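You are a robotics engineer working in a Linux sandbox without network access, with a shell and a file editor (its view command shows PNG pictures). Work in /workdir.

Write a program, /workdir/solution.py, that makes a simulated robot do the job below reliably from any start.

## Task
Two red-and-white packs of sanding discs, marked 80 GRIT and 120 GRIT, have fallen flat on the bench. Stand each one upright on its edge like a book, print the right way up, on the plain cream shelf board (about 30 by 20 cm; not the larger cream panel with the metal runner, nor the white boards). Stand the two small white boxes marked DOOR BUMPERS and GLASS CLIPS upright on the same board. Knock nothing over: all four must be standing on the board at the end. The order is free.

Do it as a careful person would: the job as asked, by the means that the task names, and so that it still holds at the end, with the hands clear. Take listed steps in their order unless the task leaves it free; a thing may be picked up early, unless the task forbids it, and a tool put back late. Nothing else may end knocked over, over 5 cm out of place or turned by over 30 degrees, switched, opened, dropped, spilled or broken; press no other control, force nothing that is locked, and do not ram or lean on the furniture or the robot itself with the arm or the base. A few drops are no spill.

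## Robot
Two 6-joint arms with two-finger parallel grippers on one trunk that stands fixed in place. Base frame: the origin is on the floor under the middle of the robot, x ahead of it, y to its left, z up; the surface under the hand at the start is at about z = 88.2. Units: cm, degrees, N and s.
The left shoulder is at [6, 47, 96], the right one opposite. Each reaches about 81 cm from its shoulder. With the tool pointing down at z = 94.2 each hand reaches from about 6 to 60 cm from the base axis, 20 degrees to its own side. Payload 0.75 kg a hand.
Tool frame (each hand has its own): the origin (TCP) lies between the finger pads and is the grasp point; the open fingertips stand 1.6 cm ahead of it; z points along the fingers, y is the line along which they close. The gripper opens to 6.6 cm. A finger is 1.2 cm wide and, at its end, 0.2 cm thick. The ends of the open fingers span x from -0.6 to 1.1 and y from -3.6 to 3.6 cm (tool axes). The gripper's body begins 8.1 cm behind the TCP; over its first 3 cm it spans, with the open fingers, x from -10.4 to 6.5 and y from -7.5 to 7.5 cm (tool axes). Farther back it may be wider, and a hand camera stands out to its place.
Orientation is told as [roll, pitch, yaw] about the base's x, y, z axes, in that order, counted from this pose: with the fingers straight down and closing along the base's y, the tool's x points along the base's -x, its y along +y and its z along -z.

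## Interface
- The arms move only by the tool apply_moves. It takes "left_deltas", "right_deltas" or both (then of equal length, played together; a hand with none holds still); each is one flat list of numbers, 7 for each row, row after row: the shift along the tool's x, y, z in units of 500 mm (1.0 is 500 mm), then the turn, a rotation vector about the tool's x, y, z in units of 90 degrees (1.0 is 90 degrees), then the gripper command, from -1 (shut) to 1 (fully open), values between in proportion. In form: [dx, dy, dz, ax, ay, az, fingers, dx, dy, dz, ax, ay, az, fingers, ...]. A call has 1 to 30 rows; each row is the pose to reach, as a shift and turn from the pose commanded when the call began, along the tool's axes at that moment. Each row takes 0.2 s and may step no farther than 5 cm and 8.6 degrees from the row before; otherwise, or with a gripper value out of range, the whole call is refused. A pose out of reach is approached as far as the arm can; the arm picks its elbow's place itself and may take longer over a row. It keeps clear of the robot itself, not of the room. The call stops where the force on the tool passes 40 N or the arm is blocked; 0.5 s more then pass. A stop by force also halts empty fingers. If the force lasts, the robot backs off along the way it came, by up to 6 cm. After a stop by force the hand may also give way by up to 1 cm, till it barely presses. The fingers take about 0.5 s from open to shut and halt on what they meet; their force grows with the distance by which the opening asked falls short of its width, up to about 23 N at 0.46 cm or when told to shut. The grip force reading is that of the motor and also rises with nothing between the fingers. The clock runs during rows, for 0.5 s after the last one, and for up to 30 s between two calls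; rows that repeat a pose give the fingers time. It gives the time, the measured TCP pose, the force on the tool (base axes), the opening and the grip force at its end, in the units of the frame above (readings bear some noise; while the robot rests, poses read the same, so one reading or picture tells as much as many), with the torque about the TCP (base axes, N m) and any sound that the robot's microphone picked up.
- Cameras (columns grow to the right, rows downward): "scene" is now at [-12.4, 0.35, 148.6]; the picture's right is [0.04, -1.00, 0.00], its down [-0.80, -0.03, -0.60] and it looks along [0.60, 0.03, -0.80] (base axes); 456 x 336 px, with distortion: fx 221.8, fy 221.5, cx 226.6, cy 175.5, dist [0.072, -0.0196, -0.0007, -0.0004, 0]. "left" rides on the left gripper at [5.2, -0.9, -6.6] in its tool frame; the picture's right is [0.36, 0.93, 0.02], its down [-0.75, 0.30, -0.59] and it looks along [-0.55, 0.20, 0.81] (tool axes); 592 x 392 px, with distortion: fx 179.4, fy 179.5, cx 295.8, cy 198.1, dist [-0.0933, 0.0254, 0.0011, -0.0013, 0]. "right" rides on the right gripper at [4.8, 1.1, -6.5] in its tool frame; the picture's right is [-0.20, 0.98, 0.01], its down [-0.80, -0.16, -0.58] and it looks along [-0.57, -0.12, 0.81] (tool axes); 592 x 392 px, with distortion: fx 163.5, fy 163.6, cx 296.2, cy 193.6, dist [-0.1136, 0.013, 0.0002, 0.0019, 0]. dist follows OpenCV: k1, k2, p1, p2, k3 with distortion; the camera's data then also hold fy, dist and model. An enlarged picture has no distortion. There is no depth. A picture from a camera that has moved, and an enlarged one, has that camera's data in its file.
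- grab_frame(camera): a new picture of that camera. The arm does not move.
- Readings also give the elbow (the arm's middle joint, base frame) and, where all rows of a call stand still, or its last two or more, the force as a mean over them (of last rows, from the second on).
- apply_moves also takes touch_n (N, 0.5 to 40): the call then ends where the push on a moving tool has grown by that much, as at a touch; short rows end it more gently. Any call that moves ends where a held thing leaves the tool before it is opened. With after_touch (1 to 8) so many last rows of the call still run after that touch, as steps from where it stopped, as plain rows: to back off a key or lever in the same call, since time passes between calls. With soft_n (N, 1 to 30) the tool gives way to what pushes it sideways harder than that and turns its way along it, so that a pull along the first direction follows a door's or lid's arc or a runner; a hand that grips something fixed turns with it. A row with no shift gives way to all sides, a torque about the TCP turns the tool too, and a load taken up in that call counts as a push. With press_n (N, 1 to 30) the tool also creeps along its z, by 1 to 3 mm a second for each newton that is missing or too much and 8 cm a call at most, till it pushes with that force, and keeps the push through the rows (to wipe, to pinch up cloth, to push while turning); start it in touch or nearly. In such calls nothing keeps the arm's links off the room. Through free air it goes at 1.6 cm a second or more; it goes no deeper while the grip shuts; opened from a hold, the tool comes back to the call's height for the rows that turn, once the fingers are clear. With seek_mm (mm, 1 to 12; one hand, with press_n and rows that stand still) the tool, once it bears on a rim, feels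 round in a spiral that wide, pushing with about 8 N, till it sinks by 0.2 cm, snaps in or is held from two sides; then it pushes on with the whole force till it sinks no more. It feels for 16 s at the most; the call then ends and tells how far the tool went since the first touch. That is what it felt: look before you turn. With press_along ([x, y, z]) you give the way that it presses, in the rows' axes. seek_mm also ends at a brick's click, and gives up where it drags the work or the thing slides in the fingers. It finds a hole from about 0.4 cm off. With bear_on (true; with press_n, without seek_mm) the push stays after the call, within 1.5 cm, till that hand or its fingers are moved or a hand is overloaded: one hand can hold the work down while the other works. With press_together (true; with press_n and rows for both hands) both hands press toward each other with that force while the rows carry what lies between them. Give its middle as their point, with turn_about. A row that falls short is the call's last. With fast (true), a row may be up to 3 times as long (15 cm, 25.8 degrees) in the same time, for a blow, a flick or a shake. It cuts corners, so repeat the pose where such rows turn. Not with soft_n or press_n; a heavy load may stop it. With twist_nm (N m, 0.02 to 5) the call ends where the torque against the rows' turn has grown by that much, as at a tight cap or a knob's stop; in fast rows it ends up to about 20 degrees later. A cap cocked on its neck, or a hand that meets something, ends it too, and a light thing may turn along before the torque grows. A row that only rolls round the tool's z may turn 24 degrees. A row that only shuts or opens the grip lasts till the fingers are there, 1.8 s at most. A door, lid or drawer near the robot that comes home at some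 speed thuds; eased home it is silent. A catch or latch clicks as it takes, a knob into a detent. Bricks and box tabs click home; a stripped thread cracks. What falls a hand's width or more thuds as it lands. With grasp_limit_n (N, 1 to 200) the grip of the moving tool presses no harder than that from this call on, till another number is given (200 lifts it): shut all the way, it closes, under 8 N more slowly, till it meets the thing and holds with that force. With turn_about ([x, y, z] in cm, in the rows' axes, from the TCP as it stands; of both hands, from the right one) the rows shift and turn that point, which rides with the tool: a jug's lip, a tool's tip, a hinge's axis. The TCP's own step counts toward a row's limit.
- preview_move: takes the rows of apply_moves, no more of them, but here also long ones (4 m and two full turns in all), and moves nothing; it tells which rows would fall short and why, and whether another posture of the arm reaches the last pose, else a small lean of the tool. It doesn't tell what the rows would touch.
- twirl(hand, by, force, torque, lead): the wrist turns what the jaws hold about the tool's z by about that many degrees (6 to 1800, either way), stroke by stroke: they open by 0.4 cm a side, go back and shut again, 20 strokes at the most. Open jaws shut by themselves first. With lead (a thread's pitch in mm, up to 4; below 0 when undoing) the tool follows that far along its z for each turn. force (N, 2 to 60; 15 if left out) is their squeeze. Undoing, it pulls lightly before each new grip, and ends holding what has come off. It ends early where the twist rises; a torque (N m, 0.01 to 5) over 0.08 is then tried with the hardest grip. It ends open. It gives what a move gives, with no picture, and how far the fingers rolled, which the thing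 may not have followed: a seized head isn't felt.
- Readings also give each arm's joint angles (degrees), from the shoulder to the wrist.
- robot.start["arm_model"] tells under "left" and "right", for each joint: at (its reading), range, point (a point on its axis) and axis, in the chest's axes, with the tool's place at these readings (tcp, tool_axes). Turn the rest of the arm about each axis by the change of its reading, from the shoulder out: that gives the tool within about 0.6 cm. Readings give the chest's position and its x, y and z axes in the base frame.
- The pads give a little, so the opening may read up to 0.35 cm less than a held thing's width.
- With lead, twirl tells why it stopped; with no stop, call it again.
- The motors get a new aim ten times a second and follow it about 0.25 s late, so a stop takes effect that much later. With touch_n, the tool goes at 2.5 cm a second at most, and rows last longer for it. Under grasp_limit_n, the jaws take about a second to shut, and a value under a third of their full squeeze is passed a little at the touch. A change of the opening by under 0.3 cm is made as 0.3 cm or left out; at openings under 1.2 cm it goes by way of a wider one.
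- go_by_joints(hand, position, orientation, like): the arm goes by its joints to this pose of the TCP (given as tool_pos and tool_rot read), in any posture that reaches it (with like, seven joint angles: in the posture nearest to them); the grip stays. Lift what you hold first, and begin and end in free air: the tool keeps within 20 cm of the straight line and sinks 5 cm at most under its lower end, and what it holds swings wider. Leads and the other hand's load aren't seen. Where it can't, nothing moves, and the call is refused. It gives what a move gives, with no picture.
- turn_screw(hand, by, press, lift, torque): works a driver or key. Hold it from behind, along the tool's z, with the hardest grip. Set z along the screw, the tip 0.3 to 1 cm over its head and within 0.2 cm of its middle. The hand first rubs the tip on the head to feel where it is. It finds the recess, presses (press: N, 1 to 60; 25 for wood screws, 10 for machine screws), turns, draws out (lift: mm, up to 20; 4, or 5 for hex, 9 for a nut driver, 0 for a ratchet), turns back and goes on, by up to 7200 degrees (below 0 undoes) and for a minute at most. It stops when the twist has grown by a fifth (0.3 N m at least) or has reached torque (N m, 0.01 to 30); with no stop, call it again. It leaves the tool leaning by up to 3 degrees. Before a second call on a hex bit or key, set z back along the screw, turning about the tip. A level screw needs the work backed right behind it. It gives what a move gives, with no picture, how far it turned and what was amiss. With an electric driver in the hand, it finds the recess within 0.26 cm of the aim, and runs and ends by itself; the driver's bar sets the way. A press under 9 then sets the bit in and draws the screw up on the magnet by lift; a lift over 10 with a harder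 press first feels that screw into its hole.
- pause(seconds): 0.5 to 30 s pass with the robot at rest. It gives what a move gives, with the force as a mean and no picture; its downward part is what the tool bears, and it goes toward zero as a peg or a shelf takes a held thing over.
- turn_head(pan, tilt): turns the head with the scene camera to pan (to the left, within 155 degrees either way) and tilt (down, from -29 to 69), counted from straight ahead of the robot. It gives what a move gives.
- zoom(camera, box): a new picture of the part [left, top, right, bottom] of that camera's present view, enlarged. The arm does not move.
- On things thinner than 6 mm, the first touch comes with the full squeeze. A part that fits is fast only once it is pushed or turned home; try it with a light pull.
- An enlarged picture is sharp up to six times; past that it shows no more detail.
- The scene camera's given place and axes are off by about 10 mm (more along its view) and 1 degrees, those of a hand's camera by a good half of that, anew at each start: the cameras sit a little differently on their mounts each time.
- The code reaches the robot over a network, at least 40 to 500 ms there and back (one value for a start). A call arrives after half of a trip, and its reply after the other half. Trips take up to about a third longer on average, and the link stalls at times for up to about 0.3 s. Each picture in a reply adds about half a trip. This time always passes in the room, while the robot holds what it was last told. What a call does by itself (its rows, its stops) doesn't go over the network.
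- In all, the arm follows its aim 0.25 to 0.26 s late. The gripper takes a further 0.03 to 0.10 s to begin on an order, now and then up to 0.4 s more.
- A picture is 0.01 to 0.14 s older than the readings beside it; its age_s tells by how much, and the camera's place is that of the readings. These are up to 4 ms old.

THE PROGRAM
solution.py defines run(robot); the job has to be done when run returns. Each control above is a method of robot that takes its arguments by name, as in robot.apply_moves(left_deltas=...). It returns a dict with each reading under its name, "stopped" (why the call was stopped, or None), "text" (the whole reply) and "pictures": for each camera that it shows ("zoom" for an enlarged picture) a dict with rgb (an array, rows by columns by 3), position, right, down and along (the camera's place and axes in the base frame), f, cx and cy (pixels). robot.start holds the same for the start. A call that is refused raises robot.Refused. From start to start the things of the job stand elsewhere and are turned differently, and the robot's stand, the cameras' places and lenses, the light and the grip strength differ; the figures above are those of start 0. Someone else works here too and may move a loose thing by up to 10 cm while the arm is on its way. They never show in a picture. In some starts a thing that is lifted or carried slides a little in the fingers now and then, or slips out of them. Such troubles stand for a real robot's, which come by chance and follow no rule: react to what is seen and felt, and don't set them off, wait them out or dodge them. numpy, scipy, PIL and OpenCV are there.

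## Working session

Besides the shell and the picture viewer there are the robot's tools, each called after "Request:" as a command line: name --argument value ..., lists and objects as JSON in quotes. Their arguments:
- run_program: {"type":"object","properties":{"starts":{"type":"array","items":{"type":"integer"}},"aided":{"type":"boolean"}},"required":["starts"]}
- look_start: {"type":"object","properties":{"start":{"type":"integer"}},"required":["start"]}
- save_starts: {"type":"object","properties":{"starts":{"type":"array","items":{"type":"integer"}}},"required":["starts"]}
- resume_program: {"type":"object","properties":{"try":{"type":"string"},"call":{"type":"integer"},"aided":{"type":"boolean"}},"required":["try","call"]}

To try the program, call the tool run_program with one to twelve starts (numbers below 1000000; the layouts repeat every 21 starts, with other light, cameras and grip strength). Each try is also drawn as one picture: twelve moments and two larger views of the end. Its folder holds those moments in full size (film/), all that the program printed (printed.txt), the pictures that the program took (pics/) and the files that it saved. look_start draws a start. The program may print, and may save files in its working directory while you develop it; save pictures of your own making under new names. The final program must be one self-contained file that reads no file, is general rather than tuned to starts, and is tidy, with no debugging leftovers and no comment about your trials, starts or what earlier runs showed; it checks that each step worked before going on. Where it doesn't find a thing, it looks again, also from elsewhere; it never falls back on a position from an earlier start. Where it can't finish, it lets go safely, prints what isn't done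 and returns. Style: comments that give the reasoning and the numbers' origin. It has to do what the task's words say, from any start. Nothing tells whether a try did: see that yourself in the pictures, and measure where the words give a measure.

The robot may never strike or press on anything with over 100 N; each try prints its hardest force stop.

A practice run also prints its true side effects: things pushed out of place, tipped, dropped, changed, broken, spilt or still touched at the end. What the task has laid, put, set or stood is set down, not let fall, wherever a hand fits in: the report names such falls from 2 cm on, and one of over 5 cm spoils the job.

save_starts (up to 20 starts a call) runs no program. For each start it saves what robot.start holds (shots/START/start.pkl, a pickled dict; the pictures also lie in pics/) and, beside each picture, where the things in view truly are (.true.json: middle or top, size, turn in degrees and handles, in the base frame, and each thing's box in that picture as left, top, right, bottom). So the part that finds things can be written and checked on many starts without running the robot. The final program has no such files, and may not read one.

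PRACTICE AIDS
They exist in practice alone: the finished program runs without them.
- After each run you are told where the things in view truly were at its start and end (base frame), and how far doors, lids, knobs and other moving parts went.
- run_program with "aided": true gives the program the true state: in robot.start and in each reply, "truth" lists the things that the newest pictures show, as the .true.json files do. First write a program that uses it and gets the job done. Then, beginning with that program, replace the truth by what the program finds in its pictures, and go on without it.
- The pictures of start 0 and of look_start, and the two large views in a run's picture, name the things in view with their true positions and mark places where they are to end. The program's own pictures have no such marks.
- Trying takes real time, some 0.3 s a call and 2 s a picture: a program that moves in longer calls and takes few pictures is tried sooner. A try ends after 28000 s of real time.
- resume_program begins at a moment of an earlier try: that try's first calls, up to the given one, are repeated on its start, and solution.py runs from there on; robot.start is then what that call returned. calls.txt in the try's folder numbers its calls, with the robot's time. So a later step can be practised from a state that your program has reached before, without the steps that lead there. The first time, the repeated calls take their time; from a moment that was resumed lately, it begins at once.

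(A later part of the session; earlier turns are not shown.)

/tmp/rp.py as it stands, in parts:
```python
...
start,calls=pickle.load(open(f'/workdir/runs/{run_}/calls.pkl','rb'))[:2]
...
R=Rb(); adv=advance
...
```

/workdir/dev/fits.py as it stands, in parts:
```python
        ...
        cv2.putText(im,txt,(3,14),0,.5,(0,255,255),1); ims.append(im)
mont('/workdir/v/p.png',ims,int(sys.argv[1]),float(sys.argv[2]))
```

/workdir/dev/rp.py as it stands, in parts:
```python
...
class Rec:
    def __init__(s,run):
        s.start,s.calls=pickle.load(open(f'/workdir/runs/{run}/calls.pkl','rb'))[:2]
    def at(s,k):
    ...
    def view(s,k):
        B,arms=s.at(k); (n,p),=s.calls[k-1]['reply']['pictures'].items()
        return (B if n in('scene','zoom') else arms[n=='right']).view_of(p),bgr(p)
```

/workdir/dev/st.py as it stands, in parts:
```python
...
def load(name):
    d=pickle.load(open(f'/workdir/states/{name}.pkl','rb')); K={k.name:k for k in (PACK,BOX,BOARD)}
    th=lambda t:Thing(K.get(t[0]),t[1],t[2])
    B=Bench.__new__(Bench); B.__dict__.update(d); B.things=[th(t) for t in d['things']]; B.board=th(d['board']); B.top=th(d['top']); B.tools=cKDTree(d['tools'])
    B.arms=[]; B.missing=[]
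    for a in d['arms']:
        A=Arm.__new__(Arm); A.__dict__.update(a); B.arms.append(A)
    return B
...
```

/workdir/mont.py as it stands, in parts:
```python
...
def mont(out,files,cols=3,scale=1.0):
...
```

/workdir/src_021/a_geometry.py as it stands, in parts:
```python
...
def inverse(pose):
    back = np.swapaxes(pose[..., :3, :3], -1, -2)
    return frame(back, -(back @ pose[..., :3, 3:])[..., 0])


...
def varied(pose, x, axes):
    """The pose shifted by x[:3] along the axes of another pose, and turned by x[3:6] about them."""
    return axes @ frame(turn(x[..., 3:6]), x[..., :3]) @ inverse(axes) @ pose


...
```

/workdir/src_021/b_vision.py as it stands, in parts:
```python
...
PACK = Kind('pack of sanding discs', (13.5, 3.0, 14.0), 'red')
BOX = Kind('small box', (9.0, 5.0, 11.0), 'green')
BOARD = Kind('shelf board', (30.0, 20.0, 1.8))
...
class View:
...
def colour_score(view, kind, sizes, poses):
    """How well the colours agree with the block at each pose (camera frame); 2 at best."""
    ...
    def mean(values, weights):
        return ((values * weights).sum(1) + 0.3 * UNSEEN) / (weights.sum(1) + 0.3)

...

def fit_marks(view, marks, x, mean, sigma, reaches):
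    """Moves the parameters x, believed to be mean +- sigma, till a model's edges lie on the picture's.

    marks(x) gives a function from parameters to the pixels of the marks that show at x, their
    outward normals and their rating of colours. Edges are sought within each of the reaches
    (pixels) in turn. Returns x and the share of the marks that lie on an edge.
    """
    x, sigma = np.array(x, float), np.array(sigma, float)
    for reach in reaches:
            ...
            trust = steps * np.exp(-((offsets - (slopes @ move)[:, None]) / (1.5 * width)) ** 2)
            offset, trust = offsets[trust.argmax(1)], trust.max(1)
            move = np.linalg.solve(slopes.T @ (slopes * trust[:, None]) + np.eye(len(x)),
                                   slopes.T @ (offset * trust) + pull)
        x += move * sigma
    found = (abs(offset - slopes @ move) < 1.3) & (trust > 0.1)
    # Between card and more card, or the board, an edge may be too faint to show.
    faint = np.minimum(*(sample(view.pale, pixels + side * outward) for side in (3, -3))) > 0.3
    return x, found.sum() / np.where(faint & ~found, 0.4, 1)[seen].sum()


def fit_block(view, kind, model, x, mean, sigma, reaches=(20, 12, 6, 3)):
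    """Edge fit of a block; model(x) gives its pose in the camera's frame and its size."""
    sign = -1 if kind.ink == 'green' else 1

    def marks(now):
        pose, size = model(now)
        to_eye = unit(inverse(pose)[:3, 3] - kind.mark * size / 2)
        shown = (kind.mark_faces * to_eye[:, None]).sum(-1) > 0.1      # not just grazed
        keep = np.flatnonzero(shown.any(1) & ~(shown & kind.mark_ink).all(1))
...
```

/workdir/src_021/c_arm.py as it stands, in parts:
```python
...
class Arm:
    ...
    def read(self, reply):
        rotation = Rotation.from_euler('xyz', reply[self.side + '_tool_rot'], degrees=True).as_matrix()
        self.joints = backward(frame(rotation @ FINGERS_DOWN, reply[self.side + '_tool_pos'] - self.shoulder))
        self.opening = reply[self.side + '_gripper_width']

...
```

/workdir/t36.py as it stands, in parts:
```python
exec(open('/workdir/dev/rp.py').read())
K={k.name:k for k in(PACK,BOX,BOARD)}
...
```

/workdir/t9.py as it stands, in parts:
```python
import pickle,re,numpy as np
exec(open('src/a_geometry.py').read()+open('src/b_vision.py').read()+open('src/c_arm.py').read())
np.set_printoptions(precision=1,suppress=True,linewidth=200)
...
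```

```bash
cd /workdir && cat > t37.py <<'E'
# crops round hand fits, with the found marks (green) and missed ones (red)
exec(open('/workdir/dev/rp.py').read())
import inspect
K={k.name:k for k in(PACK,BOX,BOARD)}; ims=[]
src=open('src/b_vision.py').read(); a=src.index('def fit_marks'); b=src.index('def fit_block')
exec(src[a:b].replace("    return x, found.sum()","    LAST[:]=[pixels,found,seen,faint,trust,offset-slopes@move]\n    return x, found.sum()")); LAST=[]
for a in sys.argv[1:]:
    run,ks=a.split(':'); run=run.replace('_','_start'); R=Rec(run); F=pickle.load(open(f'/workdir/runs/{run}/calls.pkl','rb'))[2]
    for k in map(int,ks.split(',')):
        v,im=R.view(k)
        for n,hand,kind,size,pose,sig,axes,(p,sup) in F:
            if n==k:
                seen=lambda x: inverse(v.pose)@varied(p,x,axes)
                x,s=fit_block(v,K[kind],lambda x:(seen(x),size),np.zeros(6),np.zeros(6),np.array(sig,float),(6,3))
                px,found,sn,faint,trust,res=LAST; c=px.mean(0).astype(int); h=int(abs(px-c).max())+12; g=300/(2*h)
                M=np.array([[g,0,-g*(c[0]-h)],[0,g,-g*(c[1]-h)]])
                A=cv2.warpAffine(im,M,(300,300),flags=cv2.INTER_CUBIC); B=cv2.warpAffine((np.dstack([v.pale,v.bright,v.ink[K[kind].ink]])*255).astype(np.uint8),M,(300,300))
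                for q,f,s_,t in zip(px,found,sn,trust):
                    if s_: cv2.circle(A,tuple(np.rint(M@np.r_[q,1]).astype(int)),2,(0,200,0) if f else (0,0,255) if t<=.1 else (255,0,255),-1)
                cv2.putText(A,f'{run[9:]} {k} s{s:.2f} c{colour_score(v,K[kind],size,seen(x)[None])[0]:.2f}',(3,14),0,.5,(0,255,255),1); ims+=[A,B]
mont('/workdir/v/p.png',ims,6,1)
E
python3 t37.py 022_2102:14,34,216,245,265,275 022_2103:14,44,47; ./lg.sh 022_2102 288 322 'take|TROUBLE|fit_near hand|grip|move|find|set_down'
```

```text
[293] > take <small [70.44 13.21 93.49] yaw 175.1 up [-0. -0. 1.]> <left slant -77 tip [1.46 1.45] pitch 90 cost 5.3>
[295] fit_near hand small sight/g support 0.72 [ 0.17 -0.11 0.15] [-0.2 -0.1 -0.8]
[297] move [0.03 0.03 0.2 ] [-0.5 0. 0.2] F [-14.2, 13.4, 3.2] w 6.6 q [ -42. 40. 78. 110. 37. -121.]
[298] fit_near hand small sight/g support 0.69 [-0.05 -0.18 0.04] [ 0.2 0. -0.1]
[303] grip F [-11.8, 7.8, 2.8] w 4.88
[304] move [-0.1 0.03 -0.73] [-0.1 0.8 0.2] F [-0.2, -0.2, -11.1] w 4.88 q [ -39. 44. 64. 95. 33. -103.]
[305] move [ 0.03 -0.12 -0.75] [ 0.4 0.6 -0.1] F [19.0, -17.5, -8.1] w 4.88 q [ -45. 39. 73. 98. 41. -109.]
[306] fit_near hand small watch_held/carry support 0.21 [-2.54 0.17 0.01] [0.2 5.2 0.1]
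[309] move [ 0.01 -0.01 -0.64] [0.1 0.7 0.1] F [-0.1, -0.4, -12.0] w 4.88 q [ -45. 38. 71. 95. 41. -105.]
 # 310 apply_moves stopped in row 5 (left hand): the held thing left the tool; the commanded pose is now the measured one []
[310] TROUBLE in play the arm was stopped
[310] TROUBLE in advance it has slipped out of the fingers
[313] grip F [-4.4, 1.0, -4.7] w 6.58
[318] > take <small [60.51 11.25 93.57] yaw 177.8 up [-0. -0. 1.]> <left slant -77 tip [0. 1.45] pitch 90 cost 3.7>
[320] fit_near hand small sight/g support 0.69 [ 0.21 -0.08 -0.09] [ 0. 0. -0.3]
[321] TROUBLE in come_before the hand's camera doesn't see it
```

View /workdir/v/p.png

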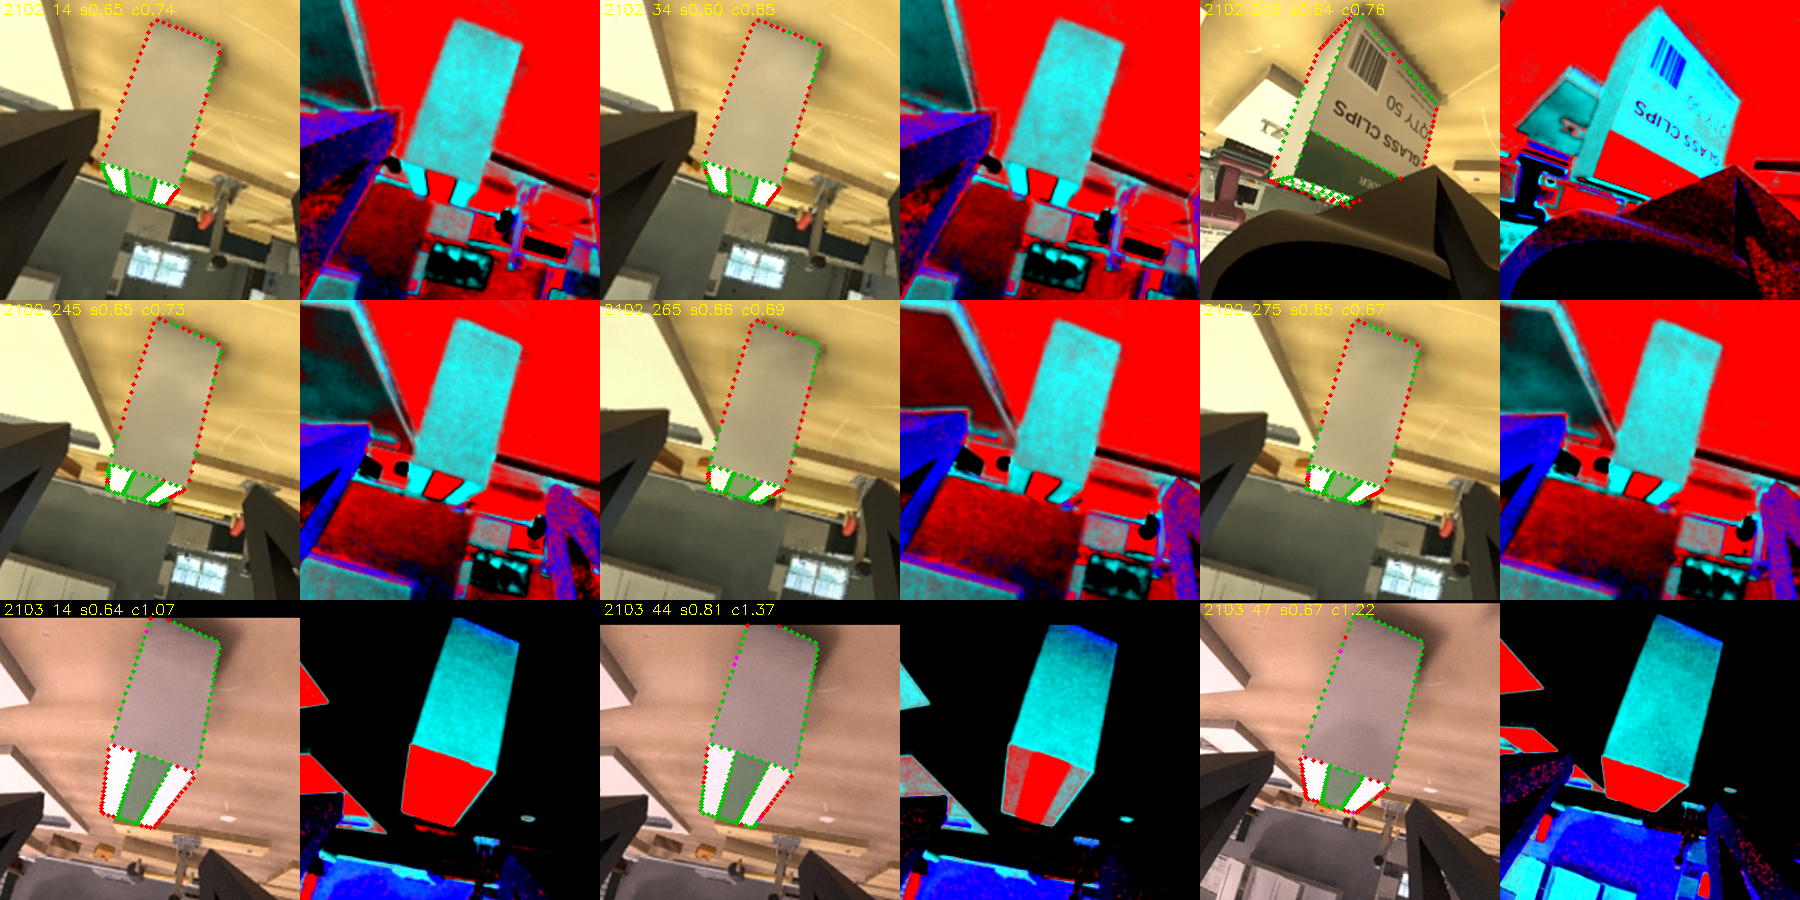

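```bash
cd /workdir && wc -l src/*.py && cat src/b_vision.py
```

```text
  158 src/a_geometry.py
  362 src/b_vision.py
  275 src/c_arm.py
  266 src/d_bench.py
  419 src/e_plan.py
  230 src/f_job.py
 1710 total
# ----------------------------------------------------------------------------------------------
# Seeing. Packs, boxes and the board are all blocks. A random search over the colours of a
# block's faces finds it roughly, then a fit to its edges finds it to about a pixel.
# ----------------------------------------------------------------------------------------------

class Kind:
    """The look of a block, in coordinates from -1 to 1 along its width, thickness and height.

    A carton has a band of ink at the top of its front and back and a stripe of it along its
    top, so the ink also tells which way up the print is.
    """

    def __init__(self, name, size, ink=None):
        self.name, self.size, self.ink = name, np.array(size), ink
        faces = [side * axis for axis in np.eye(3) for side in (1, -1)]

        # Spots on the faces, placed clear of the ink's borders.
        steps = (-0.85, -0.45, 0, 0.45, 0.85), (-0.72, 0, 0.72), (-0.8, -0.3, 0.3, 0.65, 0.87)
        spots = [(p, n) for n in faces for p in grid(*[(k,) if k else s for k, s in zip(n, steps)])]
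        self.spot, self.spot_face = map(np.array, zip(*spots))
        self.spot_ink = self.inked(self.spot, self.spot_face)

        # Marks along the edges, each with the face on either side and the way into that side.
        lines = [(a + b, np.cross(a, b), (a, b), (-b, -a))
                 for i, a in enumerate(faces) for b in faces[:i] if a @ b == 0]
        rim = [(mid + t * way, sides) for mid, way, sides, _ in lines for t in (-0.75, 0, 0.75)]
        self.rim, self.rim_faces = map(np.array, zip(*rim))
        if ink:
            lines += [(UP + s * STRIPE * Y, X, (UP, UP), (Y, -Y)) for s in (1, -1)]
            lines += [(s * Y + BAND * UP, X, (s * Y, s * Y), (UP, -UP)) for s in (1, -1)]
        marks = [(mid + t * way, way, sides, inward) for mid, way, sides, inward in lines
                 for t in np.linspace(-0.9, 0.9, int(6 + abs(way @ self.size)))]
        self.mark, self.mark_way, self.mark_faces, self.mark_inward = map(np.array, zip(*marks))
        self.mark_ink = self.inked(self.mark[:, None] + 0.01 * self.mark_inward, self.mark_faces)

    def inked(self, point, face):
        stripe = (face[..., 2] > 0) & (abs(point[..., 1]) < STRIPE)
        band = (face[..., 1] != 0) & (point[..., 2] > BAND)
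        return (stripe | band) & (self.ink is not None)


# Measured in enlarged pictures: the stripe is 38 % of a carton's thickness and the band is the
# top 24 % of its height. The sizes are only first guesses; each thing is measured when found.
STRIPE, BAND = 0.38, 0.52
PACK = Kind('pack of sanding discs', (13.5, 3.0, 14.0), 'red')
BOX = Kind('small box', (9.0, 5.0, 11.0), 'green')
BOARD = Kind('shelf board', (30.0, 20.0, 1.8))

# The bench's wood reflects this share of what the cream board does, in red, green and blue.
# There is wood in every picture, so it serves to take out each camera's colour cast.
WOOD = np.array([0.755, 0.67, 0.545])

UNSEEN = 0.4    # the score of a colour that can't be seen: between right (1) and wrong (0 or less)
RANDOM = np.random.default_rng(0)


def camera_pose(picture):
    axes = np.column_stack([picture['right'], picture['down'], picture['along']])
    return frame(Rotation.from_matrix(axes).as_matrix(), picture['position'])


def sample(image, pixels, outside=0):
    flat = np.clip(pixels, -1e4, 1e4).astype(np.float32).reshape(len(pixels), -1, 2)
    values = cv2.remap(image, flat, None, cv2.INTER_LINEAR, borderValue=(outside,) * 4)
    return values.reshape(pixels.shape[:-1] + image.shape[2:])


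class View:
    """A picture, its camera, and its colours as they would be with the board for white."""

    def __init__(self, picture, pose, white=None):
        self.pose = pose
        self.focal = np.array([picture['f'], picture.get('fy', picture['f'])])
        self.centre = np.array([picture['cx'], picture['cy']])
        self.dist = np.array(picture.get('dist', np.zeros(5)), float)
        rgb = cv2.GaussianBlur(np.asarray(picture['rgb'], np.float32), (0, 0), 0.7)
        self.clear = np.ones(rgb.shape[:2], np.float32)     # 0 where the robot is in the way
        self.white = self.white_by_wood(rgb) if white is None else white
        self.rgb = (rgb / self.white).astype(np.float32)

        # Log ratios don't change with shade. Typical (redness, yellowness, light):
        # card (0, -0.05, 0.1), wood (0.11, 0.2, -0.4), red ink (0.64, 0.2, -1.1),
        # green ink (-0.23, 0.1, -0.6). The limits lie between these.
        red, green, blue = cv2.split(np.log(self.rgb + 0.03))
        redness, yellowness, self.light = red - green, green - blue, green
        self.tint = redness - 0.55 * yellowness     # 0 for wood, and for card lit by the wood
        self.ink = {
            'red': ramp(self.tint, 0.1, 0.3) * ramp(self.light, -2.8, -2.3),
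            'green': (ramp(self.tint, -0.06, -0.16) * ramp(redness, 0.08, 0)
                      * ramp(yellowness, -0.12, -0.02) * ramp(self.light, -2.2, -1.7)),
            None: np.zeros_like(red)}
        self.pale = (ramp(redness + yellowness, 0.29, 0.12) * ramp(abs(self.tint), 0.16, 0.08)
                     * ramp(self.light, -1.6, -1.1))
        self.bright = self.pale * ramp(self.light, -0.7, -0.3)      # card or board facing up

    def white_by_wood(self, rgb):
        # Most of what lies within the arms' reach at about the bench's height is bare wood.
        pixels = self.pixels(grid(np.arange(30, 70, 2), np.arange(-50, 51, 2), (88,)))
        return np.median(sample(rgb, pixels)[sample(self.clear, pixels) > 0.99], axis=0) / WOOD

    def project(self, points):
        """Pixels of points in the camera's frame; far outside the picture if they can't show."""
        depth = np.maximum(points[..., 2], 0.01)
        x, y = points[..., 0] / depth, points[..., 1] / depth
        r2 = np.minimum(x * x + y * y, 4.0)     # the lens model is of no use farther out
        k1, k2, p1, p2, k3 = self.dist
        gain = np.where(r2 < 4.0, 1 + r2 * (k1 + r2 * (k2 + r2 * k3)), 10)
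        bent = (x * gain + 2 * p1 * x * y + p2 * (r2 + 2 * x * x),
                y * gain + 2 * p2 * x * y + p1 * (r2 + 2 * y * y))
        return np.stack(bent, -1) * self.focal + self.centre

    def pixels(self, points):
        return self.project(placed(inverse(self.pose), points))

    def hide(self, points):
        """Marks what a convex body covers."""
        pixels = np.clip(self.pixels(points), -3000, 3000).astype(np.int32)
        cv2.fillConvexPoly(self.clear, cv2.convexHull(pixels), 0)

    def without(self, bodies):
        view = copy(self)
        view.clear = self.clear.copy()
        for points in bodies:
            view.hide(points)
        return view

    def without_ink_of(self, cartons):
        """The view without these cartons' inked tops, so that they aren't taken for another's."""
        top = 1.08 * np.maximum(CORNERS, (-1, -1, BAND - 0.15))
        return self.without(placed(carton.pose, top * carton.size / 2) for carton in cartons)

    def looking_past(self, others, thing):
        """The view without those of the others that stand between the thing and the camera."""
        spots = placed(thing.pose, thing.kind.mark[::3] * thing.size / 2)
        rays = spots + unit(self.pose[:3, 3] - spots) * np.arange(1, 30)[:, None, None]
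        return self.without(other.corners for other in others if other is not thing
                            and (thing.kind is BOARD or other.distance(rays).min() < 0))

    def on_level(self, pixels, height):
        """Where the pixels' rays meet that height."""
        lens = np.array([[self.focal[0], 0, self.centre[0]], [0, self.focal[1], self.centre[1]], UP])
        flat = cv2.undistortPoints(np.array(pixels, float).reshape(-1, 1, 2), lens, self.dist)[:, 0]
        rays = np.column_stack([flat, np.ones(len(flat))]) @ self.pose[:3, :3].T
        return self.pose[:3, 3] + rays * ((height - self.pose[2, 3]) / np.minimum(rays[:, 2], -0.01))[:, None]


def colour_score(view, kind, sizes, poses):
    """How well the colours agree with the block at each pose (camera frame); 2 at best."""
    half = np.reshape(sizes, (-1, 1, 3)) / 2
    eye = -np.einsum('nij,ni->nj', poses[:, :3, :3], poses[:, :3, 3])

    def facing(points, faces):
        return (eye @ faces.T - (points * faces).sum(-1)) / np.linalg.norm(eye, axis=1)[:, None]

    def mean(values, weights):
        return ((values * weights).sum(1) + 0.3 * UNSEEN) / (weights.sum(1) + 0.3)

    def colours(points):
        return np.moveaxis(sample(maps, view.project(placed(poses, points))), -1, 0)

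    maps = np.dstack([view.ink[kind.ink], view.pale, view.bright, view.clear]) * view.clear[..., None]
    spots, rim = kind.spot * half, kind.rim * half
    shown = np.clip(facing(spots, kind.spot_face), 0, 0.6)
    outline = facing(rim, kind.rim_faces[:, 0]) * facing(rim, kind.rim_faces[:, 1]) < 0
    ink, pale, bright, clear = colours(spots)
    upward = view.pose[2, :3] @ poses[:, :3, :3] @ kind.spot_face.T > 0.7
    card = np.where(upward, bright, pale)
    # The glossy front of a pack that lies flat may mirror a lamp, which makes its ink look like card.
    washed_out = np.where(upward & (kind.spot_face[:, 1] != 0) & (kind is PACK), UNSEEN, -0.5)
    out_ink, out_pale, _, _ = colours(rim + 0.7 * kind.rim_faces.sum(1))    # beside the outline
    unseen = UNSEEN * (1 - clear)
    return (mean(ink + washed_out * card + unseen, shown * kind.spot_ink)
            + mean(card - ink + unseen, shown * ~kind.spot_ink)
            - mean(out_ink + (0.4 if kind.ink else 1) * out_pale, outline))


def search(score, guesses, spread):
    """The best parameters found by breeding from the best guesses, and their score.

    spread holds the first step for each parameter, or rows of steps in several together.
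    """
    spread = np.diag(spread) if np.ndim(spread) == 1 else spread
    for shrink in (1, 0.75, 0.55, 0.4, 0.3, 0.2, 0.12):
        best = guesses[np.argsort(-score(guesses))[:40]]
        young = np.repeat(best, 10, axis=0)
        guesses = np.vstack([best, young + shrink * RANDOM.normal(size=young.shape) @ spread])
    scores = score(guesses)
    return guesses[scores.argmax()], scores.max()


def colour_steps(view, pixels, outward, offsets, suits):
    """For each mark and each offset along its normal, how much like its edge that looks (0 to 1).

    suits(inner, outer) rates the colours at pixels on both sides of a step.
    """
    step = outward[:, None]
    line = pixels[:, None] + step * offsets[:, None]
    inner, outer = sample(view.rgb, line - 0.7 * step), sample(view.rgb, line + 0.7 * step)
    slope = np.linalg.norm(inner - outer, axis=-1)
    peak = slope >= cv2.dilate(slope, np.ones((1, 7), np.uint8))
    peak[:, [0, -1]] = False
    contrast = slope / (0.1 + np.linalg.norm(inner + outer, axis=-1) / 2)
    clear = sample(view.clear, line - 3 * step) * sample(view.clear, line + 3 * step) > 0.99
    return peak * clear * ramp(contrast, 0.015, 0.08) * suits(line - 2 * step, line + 2 * step)


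def fit_marks(view, marks, x, mean, sigma, reaches):
    """Moves the parameters x, believed to be mean +- sigma, till a model's edges lie on the picture's.

    marks(x) gives a function from parameters to the pixels of the marks that show at x, their
    outward normals and their rating of colours. Edges are sought within each of the reaches
    (pixels) in turn. Returns x and the share of the marks that lie on an edge.
    """
    x, sigma = np.array(x, float), np.array(sigma, float)
    for reach in reaches:
        locate, outward, suits = marks(x)
        pixels = locate(x)
        seen = sample(view.clear, pixels) > 0.99 if len(pixels) else np.zeros(0)
        if seen.sum() < 20:
            return x, 0.0
        rows, offsets = np.arange(len(pixels)), np.arange(-reach, reach + 0.01, 0.25)
        steps = colour_steps(view, pixels, outward, offsets, suits) * seen[:, None]
        slopes = np.column_stack([((locate(x + d) - pixels) * outward).sum(1) * 1000
                                  for d in np.diag(sigma / 1000)]) * seen[:, None]
        pull = (mean - x) / sigma

        # First the move that suits all marks together, so that print or a neighbouring edge
        # can't capture a part of them; then least squares on the steps nearest to that.
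        width = 0.6 + reach / 8
        nearness = np.minimum(steps @ np.exp(-((offsets[:, None] - offsets) / width) ** 2), 1)
        nearness[:, [0, -1]] = 0

        def score(moves):
            index = np.clip(np.rint((moves @ slopes.T + reach) * 4), 0, len(offsets) - 1)
            return nearness[rows, index.astype(int)].sum(1) - ((moves - pull) ** 2).sum(1)

        stiffness = slopes.T @ slopes / seen.sum() / (reach / 8) ** 2 + np.eye(len(x))
        spread = np.linalg.cholesky(np.linalg.inv(stiffness)).T
        guesses = RANDOM.normal(size=(1500, len(x))) @ spread * np.linspace(0, 2, 1500)[:, None]
        move, _ = search(score, guesses, 0.7 * spread)
        for _ in range(4):
            trust = steps * np.exp(-((offsets - (slopes @ move)[:, None]) / (1.5 * width)) ** 2)
            offset, trust = offsets[trust.argmax(1)], trust.max(1)
            move = np.linalg.solve(slopes.T @ (slopes * trust[:, None]) + np.eye(len(x)),
                                   slopes.T @ (offset * trust) + pull)
        x += move * sigma
    found = (abs(offset - slopes @ move) < 1.3) & (trust > 0.1)
    # Between card and more card, or the board, an edge may be too faint to show.
    faint = np.minimum(*(sample(view.pale, pixels + side * outward) for side in (3, -3))) > 0.3
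    return x, found.sum() / np.where(faint & ~found, 0.4, 1)[seen].sum()


def fit_block(view, kind, model, x, mean, sigma, reaches=(20, 12, 6, 3)):
    """Edge fit of a block; model(x) gives its pose in the camera's frame and its size."""
    sign = -1 if kind.ink == 'green' else 1

    def marks(now):
        pose, size = model(now)
        to_eye = unit(inverse(pose)[:3, 3] - kind.mark * size / 2)
        shown = (kind.mark_faces * to_eye[:, None]).sum(-1) > 0.1      # not just grazed
        keep = np.flatnonzero(shown.any(1) & ~(shown & kind.mark_ink).all(1))
        side = (shown * (1 + kind.mark_ink)).argmax(1)[keep]            # the inner side: ink first
        inked, crease = kind.mark_ink[keep, side][:, None], shown[keep].all(1)[:, None]

        def locate(trial, by=0):
            pose, size = model(trial)
            return view.project(placed(pose, kind.mark[keep] * size / 2 + by))

        def suits(inner, outer):
            ink = ramp(sign * (sample(view.tint, inner) - sample(view.tint, outer)), 0.02, 0.1)
            no_ink = (1 - sample(view.ink[kind.ink], inner)) * (1 - sample(view.ink[kind.ink], outer))
            pale_in, pale_out = sample(view.pale, inner), sample(view.pale, outer)
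            beyond = np.where(crease, pale_out, 1 - pale_out)       # more card, or likely wood
            return np.where(inked, ink, no_ink * (0.4 + 0.6 * pale_in) * (0.5 + 0.5 * beyond))

        pixels = locate(now)
        normal = unit(locate(now, 0.02 * kind.mark_way[keep]) - pixels)[:, ::-1] * (1, -1)
        inward = locate(now, 0.02 * kind.mark_inward[keep, side]) - pixels
        return locate, -normal * np.sign((normal * inward).sum(1))[:, None], suits

    return fit_marks(view, marks, x, mean, sigma, reaches)


def best_of(attempts, enough=0.9):
    """The best of these attempts, each (result, support); no more are made once one is good enough."""
    best = None, -1.0
    for attempt in attempts:
        best = max(best, attempt, key=lambda found: found[1])
        if best[1] >= enough:
            break
    return best


# The outline of a fingertip as the hand's camera sees it: outer edge, end and inner edge, in tool
# axes with y counted from the pad. Fitted once to pictures of the gripper.
FINGER_OUTLINE = np.array([[[1.60, 1.17, -1.4], [0.85, 0.27, 1.6]],
                           [[0.85, 0.04, 1.6], [-0.11, 0.04, 1.6]],
                           [[-0.11, 0.04, 1.6], [-1.12, 0.30, -1.4]]])
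MIRROR = np.array([1, -1, 1])


def fit_mount(view, mount, opening):
    """The hand camera's true pose in the tool's frame, from where it sees the open fingertips."""
    ends = FINGER_OUTLINE + opening / 2 * Y
    way = np.tile(ends[:, 1] - ends[:, 0], (10, 1))
    points = np.linspace(ends[:, 0], ends[:, 1], 12)[1:-1].reshape(-1, 3)
    points, way = np.vstack([points, points * MIRROR]), np.vstack([way, -way * MIRROR])

    def moved(x):
        return frame(mount[:3, :3] @ turn(x[3:]), mount[:3, 3] + x[:3])

    def locate(x, by=0):
        return view.project(placed(inverse(moved(x)), points + by))

    def dark_inside(inner, outer):
        dark = sample(view.light, inner)
        return ramp(dark, -0.9, -1.3) * ramp(sample(view.light, outer) - dark, 0.2, 0.7)

    def marks(x):
        return locate, unit(locate(x, 0.01 * way) - locate(x))[:, ::-1] * (-1, 1), dark_inside

    sigma = np.array([0.5, 0.5, 0.6, 0.4, 0.4, 0.4])    # as much as a hand's camera may be off
    x, support = best_of(fit_marks(view, marks, guess, np.zeros(6), sigma, (24, 12, 6, 3))
                         for guess in RANDOM.normal(size=(12, 6)) * sigma)
    return moved(x), support


def hide_fingers(view, mount, opening):
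    """Marks what the fingers cover in a hand's picture."""
    ends = FINGER_OUTLINE + opening / 2 * Y
    for side in (np.ones(3), MIRROR):
        (outer, a), _, (b, inner) = view.project(placed(inverse(mount), ends * side))
        wedge = np.array([a + 8 * (outer - a), a, b, b + 8 * (inner - b)])
        cv2.fillPoly(view.clear, [np.rint(wedge).astype(np.int32)], 0)


def fit_near(view, thing, sigma, axes):
    """A thing's pose as this view has it, and the fit's support.

    It is sought round where it should be, within about sigma: three shifts along the axes and
    three turns about them.
    """
    kind, size, sigma = thing.kind, thing.size, np.array(sigma, float)
    least = 0.7 if kind.ink else 0.6
    if sigma[:3].max() < 0.5:   # too narrow for edges to fit by chance, so card that is as dull as wood may pass
        least = 0.3

    def seen(x):
        return inverse(view.pose) @ varied(thing.pose, x, axes)

    def score(xs):
        return colour_score(view, kind, size, seen(xs)) - 0.02 * ((xs / sigma) ** 2).sum(1)

    def attempt(afresh):
        x = search(score, RANDOM.normal(size=(1500, 6)) * sigma, 0.35 * sigma)[0] if afresh else np.zeros(6)
        x, support = fit_block(view, kind, lambda x: (seen(x), size), x, np.zeros(6), sigma)
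        looks_right = colour_score(view, kind, size, seen(x)[None])[0] > least
        return view.pose @ seen(x), support * looks_right

    return best_of((attempt(k > 0) for k in range(5)), 0.85)
```

```bash
cd /workdir && cat src/f_job.py
```

```text
# ----------------------------------------------------------------------------------------------
# The job. Each round looks at the whole bench, takes one step with one carton, and parks the arm,
# so whatever has been moved or has slipped is simply found where it now is.
# ----------------------------------------------------------------------------------------------

# How far a pose may be off, as three shifts along the tool's axes and three turns about them.
ARM_UNKNOWN = (1.5, 1.5, 1.5, 4, 4, 4)
ARM_SIGHTED = (0.3, 0.3, 0.3, 1, 1, 1)
ARM_MOVED_ON = (0.8, 0.8, 0.8, 2, 2, 2)
IN_HAND = (1.3, 0.3, 1.3, 1.5, 15, 1.5)     # it can slide and swing between the pads
BEARING = 3     # N on a carton that is slid; the joints' friction adds about 5 N to it


def sight(bench, arm, thing, sigma):
    """Checks that a thing is still in its place, and corrects the arm by where its camera sees it."""
    seen, support = fit_near(arm.look().looking_past(bench.things, thing), thing, sigma, arm.pose)
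    now = bench.look_at(thing)
    if now is None:     # gone, or only hidden behind the arm
        moved = support < 0.7 or gap(seen, thing.pose)[0] > 1 + 2 * sigma[0]
    else:
        moved = gap(now, thing.pose)[0] > 0.6 or gap(now, thing.pose)[1] > 4
    if moved:
        raise Trouble('it has been moved')
    if support > 0.7:
        arm.learn(thing.pose @ inverse(seen) @ arm.pose)
    return support > 0.7


def come_before(bench, arm, thing, pose):
    """Brings the tool to a pose that is just clear of a thing, guided by the hand's camera."""
    arm.swing_to(hover(pose))
    if not sight(bench, arm, thing, ARM_UNKNOWN):
        raise Trouble("the hand's camera doesn't see it")
    arm.move_to(pose, 1.5)
    sight(bench, arm, thing, ARM_SIGHTED)
    arm.settle(pose)


def slide(bench, thing, shove):
    arm = shove.arm
    come_before(bench, arm, thing, shifted(shove.way[0], UP))
    arm.step_to(shifted(shove.way[0], 0.2 * UP))
    arm.play(np.array([arm.aim] * 8), press_n=BEARING)
    arm.move(shove.way, 0.6, press_n=BEARING)
    thing.pose = shifted(thing.pose, (shove.way[-1] - shove.way[0])[:3, 3])
    arm.move_to(shifted(arm.pose, 3 * UP), 1.0)


def push_round(bench, thing, shove):
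    arm = shove.arm
    arm.grip(0)
    come_before(bench, arm, thing, shove.way[0])
    arm.move(shove.way, 0.4)
    arm.move(shove.way[::-1], 1.0)


def take(bench, thing, grasp):
    """Goes round a thing step by step, watching that the hand keeps up, and shuts the fingers on it."""
    arm, before = grasp.arm, backed(grasp.entry, way_out(grasp.hold, thing.size))
    come_before(bench, arm, thing, before)
    try:
        for pose in sweep(before, grasp.entry)[1:]:
            arm.step_to(pose)
            if gap(arm.pose, pose)[0] > 0.9:
                raise Trouble('the hand is held back')
        if thing.lies_flat:
            arm.move(sweep(grasp.entry, grasp.start @ grasp.hold), 1.0)
        arm.grip(0)
        if abs(arm.opening - thing.size[1]) > 0.8:
            raise Trouble('it is not between the fingers')
    except Trouble:
        arm.grip(FULL_OPENING)
        arm.move_to(before, 1.0)
        raise


def watch_held(bench, arm, thing):
    """Brings a held thing's pose up to date; tells whether either camera saw it.

    The hand's camera shows how it sits in the fingers. The scene camera shows where the hand has
    truly brought it, but is the poorer judge of the distance along its own line of sight.
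    """
    near, support = fit_near(arm.look(), thing, IN_HAND, arm.pose)
    in_hand = support > 0.7
    if in_hand:
        thing.pose = near
    far = bench.look_at(thing, ARM_MOVED_ON if in_hand else IN_HAND, arm.pose)
    if far is not None:
        ray = unit(far[:3, 3] - bench.whole.pose[:3, 3])
        thing.pose = shifted(far, (0.9 if in_hand else 0.3) * (thing.middle - far[:3, 3]) @ ray * ray)
        if in_hand:
            arm.offset += thing.middle - near[:3, 3]
    return in_hand or far is not None


def carry(bench, thing, grasp, way, queue):
    """Brings a held thing over its place.

    It is looked at before it crosses the board's rim, and at the end. If it has slid in the
    fingers, or the board has been moved, the rest of the way is planned anew.
    """
    arm, hold = grasp.arm, grasp.hold
    for _ in range(10):
        at_rim = bench.board.separation(thing.at(shifted(way, -CARRY * UP))) < 2.5
        stop = at_rim.argmax() or len(way) - 1
        with suppress(Trouble):     # the look that follows tells what has happened
            arm.move_to(way[0] @ hold, 1.2)
            arm.move(way[:stop + 1] @ hold, 2.0)
        thing.pose = arm.pose @ inverse(hold)
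        if not arm.is_holding:
            raise Trouble('it has slipped out of the fingers')
        seen = watch_held(bench, arm, thing)
        hold, way = inverse(thing.pose) @ arm.pose, way[stop:]
        cm, degrees = gap(thing.pose, way[0])
        if bench.board_has_moved() or cm > 1.2 or degrees > 7:
            as_held = [Grasp(arm, hold, arm.pose, thing.pose, 0)]
            plan = plan_placing(bench, {**queue, thing: as_held}) or plan_standing_nearby(bench, thing, as_held)
            if plan is None:
                raise Trouble("it can't be brought on as it is held now")
            _, way = plan
        elif len(way) == 1:
            arm.settle(way[0] @ hold)
            thing.pose = way[0]
            return
        elif not seen:      # it may have slid down as far as the bench, so it needs the board's height more
            way = shifted(way, BOARD.size[2] * UP)
    raise Trouble("it doesn't stay put in the fingers")


def set_down(bench, arm, thing):
    """Lowers a held thing till it is borne: the hand then sinks no more."""
    hold, heights = inverse(thing.pose) @ arm.pose, []
    for _ in range(40):
        try:
            arm.step_to(shifted(arm.pose, -np.clip(thing.bottom - bench.shelf - 1, 0.45, 1.2) * UP))
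        except Trouble:     # after a stop the robot may have backed off, so the count begins anew
            heights = []
        thing.pose = arm.pose @ inverse(hold)
        heights.append(arm.pose[2, 3])
        borne = len(heights) > 2 and heights[-3] - heights[-1] < 0.33
        if borne or not arm.is_holding or thing.bottom < bench.level - 1.5:
            break
    with suppress(Trouble):
        arm.follow([aim_for(arm.joints, 0)], 1.0)       # stop pressing


def let_go(arm):
    """Opens the fingers and draws them back by more than the deepest hold, as far as the arm can."""
    arm.grip(FULL_OPENING)
    ways = (sweep(arm.pose, backed(arm.pose, cm)) for cm in (8, 6, 4, 2))
    way = next((way for way in ways if arm.can_follow(way)), None)
    if way is not None:
        arm.move(way, 1.2)


def move_carton(bench, queue, grasp, way):
    thing, arm = next(iter(queue)), grasp.arm
    take(bench, thing, grasp)
    try:
        carry(bench, thing, grasp, way, queue)
    finally:
        if arm.is_holding:
            set_down(bench, arm, thing)
            with suppress(Trouble):
                let_go(arm)
        bench.expect_at_rest(thing)


def advance(bench, todo, shoves, failures):
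    """One step toward standing the first of these things on the board.

    The more a thing has been shoved, the sooner it is taken as it is. The more often it has
    given trouble, the more the choice of grasp is left to chance, so as not to repeat a failure.
    """
    queue = {}
    for thing in todo:
        grasps = grasps_of(bench, thing, bench.obstacles(thing))
        cost = grasps[0].cost - 1.5 * shoves[thing] if grasps else np.inf
        shove = (plan_sliding if thing.lies_flat else plan_turning)(bench, thing) if cost > 2.5 else None
        if shove and shove.cost < cost:
            if thing is todo[0]:
                shoves[thing] += 1
                (slide if thing.lies_flat else push_round)(bench, thing, shove)
                return
            grasps = shove.grasps
        for grasp in grasps:
            grasp.cost += max(failures[thing] - 1, 0) * RANDOM.random()
        queue[thing] = with_second_grasps(bench, thing, grasps)
    move_carton(bench, *plan_move(bench, queue))


def get_clear(arm):
    """Parks an empty hand, open. A move that is stopped on the way is tried again."""
    for _ in range(3):
        with suppress(Trouble):
            if not arm.is_parked:
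                arm.park()
            if arm.asked < FULL_OPENING:
                arm.grip(FULL_OPENING)
            return


def run(robot):
    arms = [Arm(robot, side) for side in ('left', 'right')]
    bench, rounds, shoves, failures = Bench(robot, arms), Counter(), Counter(), Counter()
    while True:
        for arm in arms:
            get_clear(arm)
        if not bench.survey():
            print("Not done: the shelf board or the bench's edge can't be found.")
            return
        # The boxes go first, and the farthest first: the tall packs would be in their way.
        # A thing that keeps giving trouble makes way for the others, and is given up in the end.
        left = [thing for thing in bench.things if not bench.stands_on_board(thing)]
        todo = sorted((thing for thing in left if rounds[thing] < 14), key=lambda thing: (
            failures[thing] // 5, thing.kind is PACK, -shoves[thing], -thing.middle[0]))
        if not todo:
            break
        rounds[todo[0]] += 1
        try:
            advance(bench, todo, shoves, failures)
        except Trouble as trouble:
            failures[todo[0]] += 1
            print(f'Trouble with a {todo[0].kind.name}: {trouble}. Looking again.')
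    for thing in bench.missing:
        print(f"Not done: a {thing.kind.name} can't be found.")
    for thing in left:
        print(f'Not done: a {thing.kind.name} is not standing on the board.')
    if not left and not bench.missing:
        print('Done: both packs and both boxes stand upright on the board.')
```

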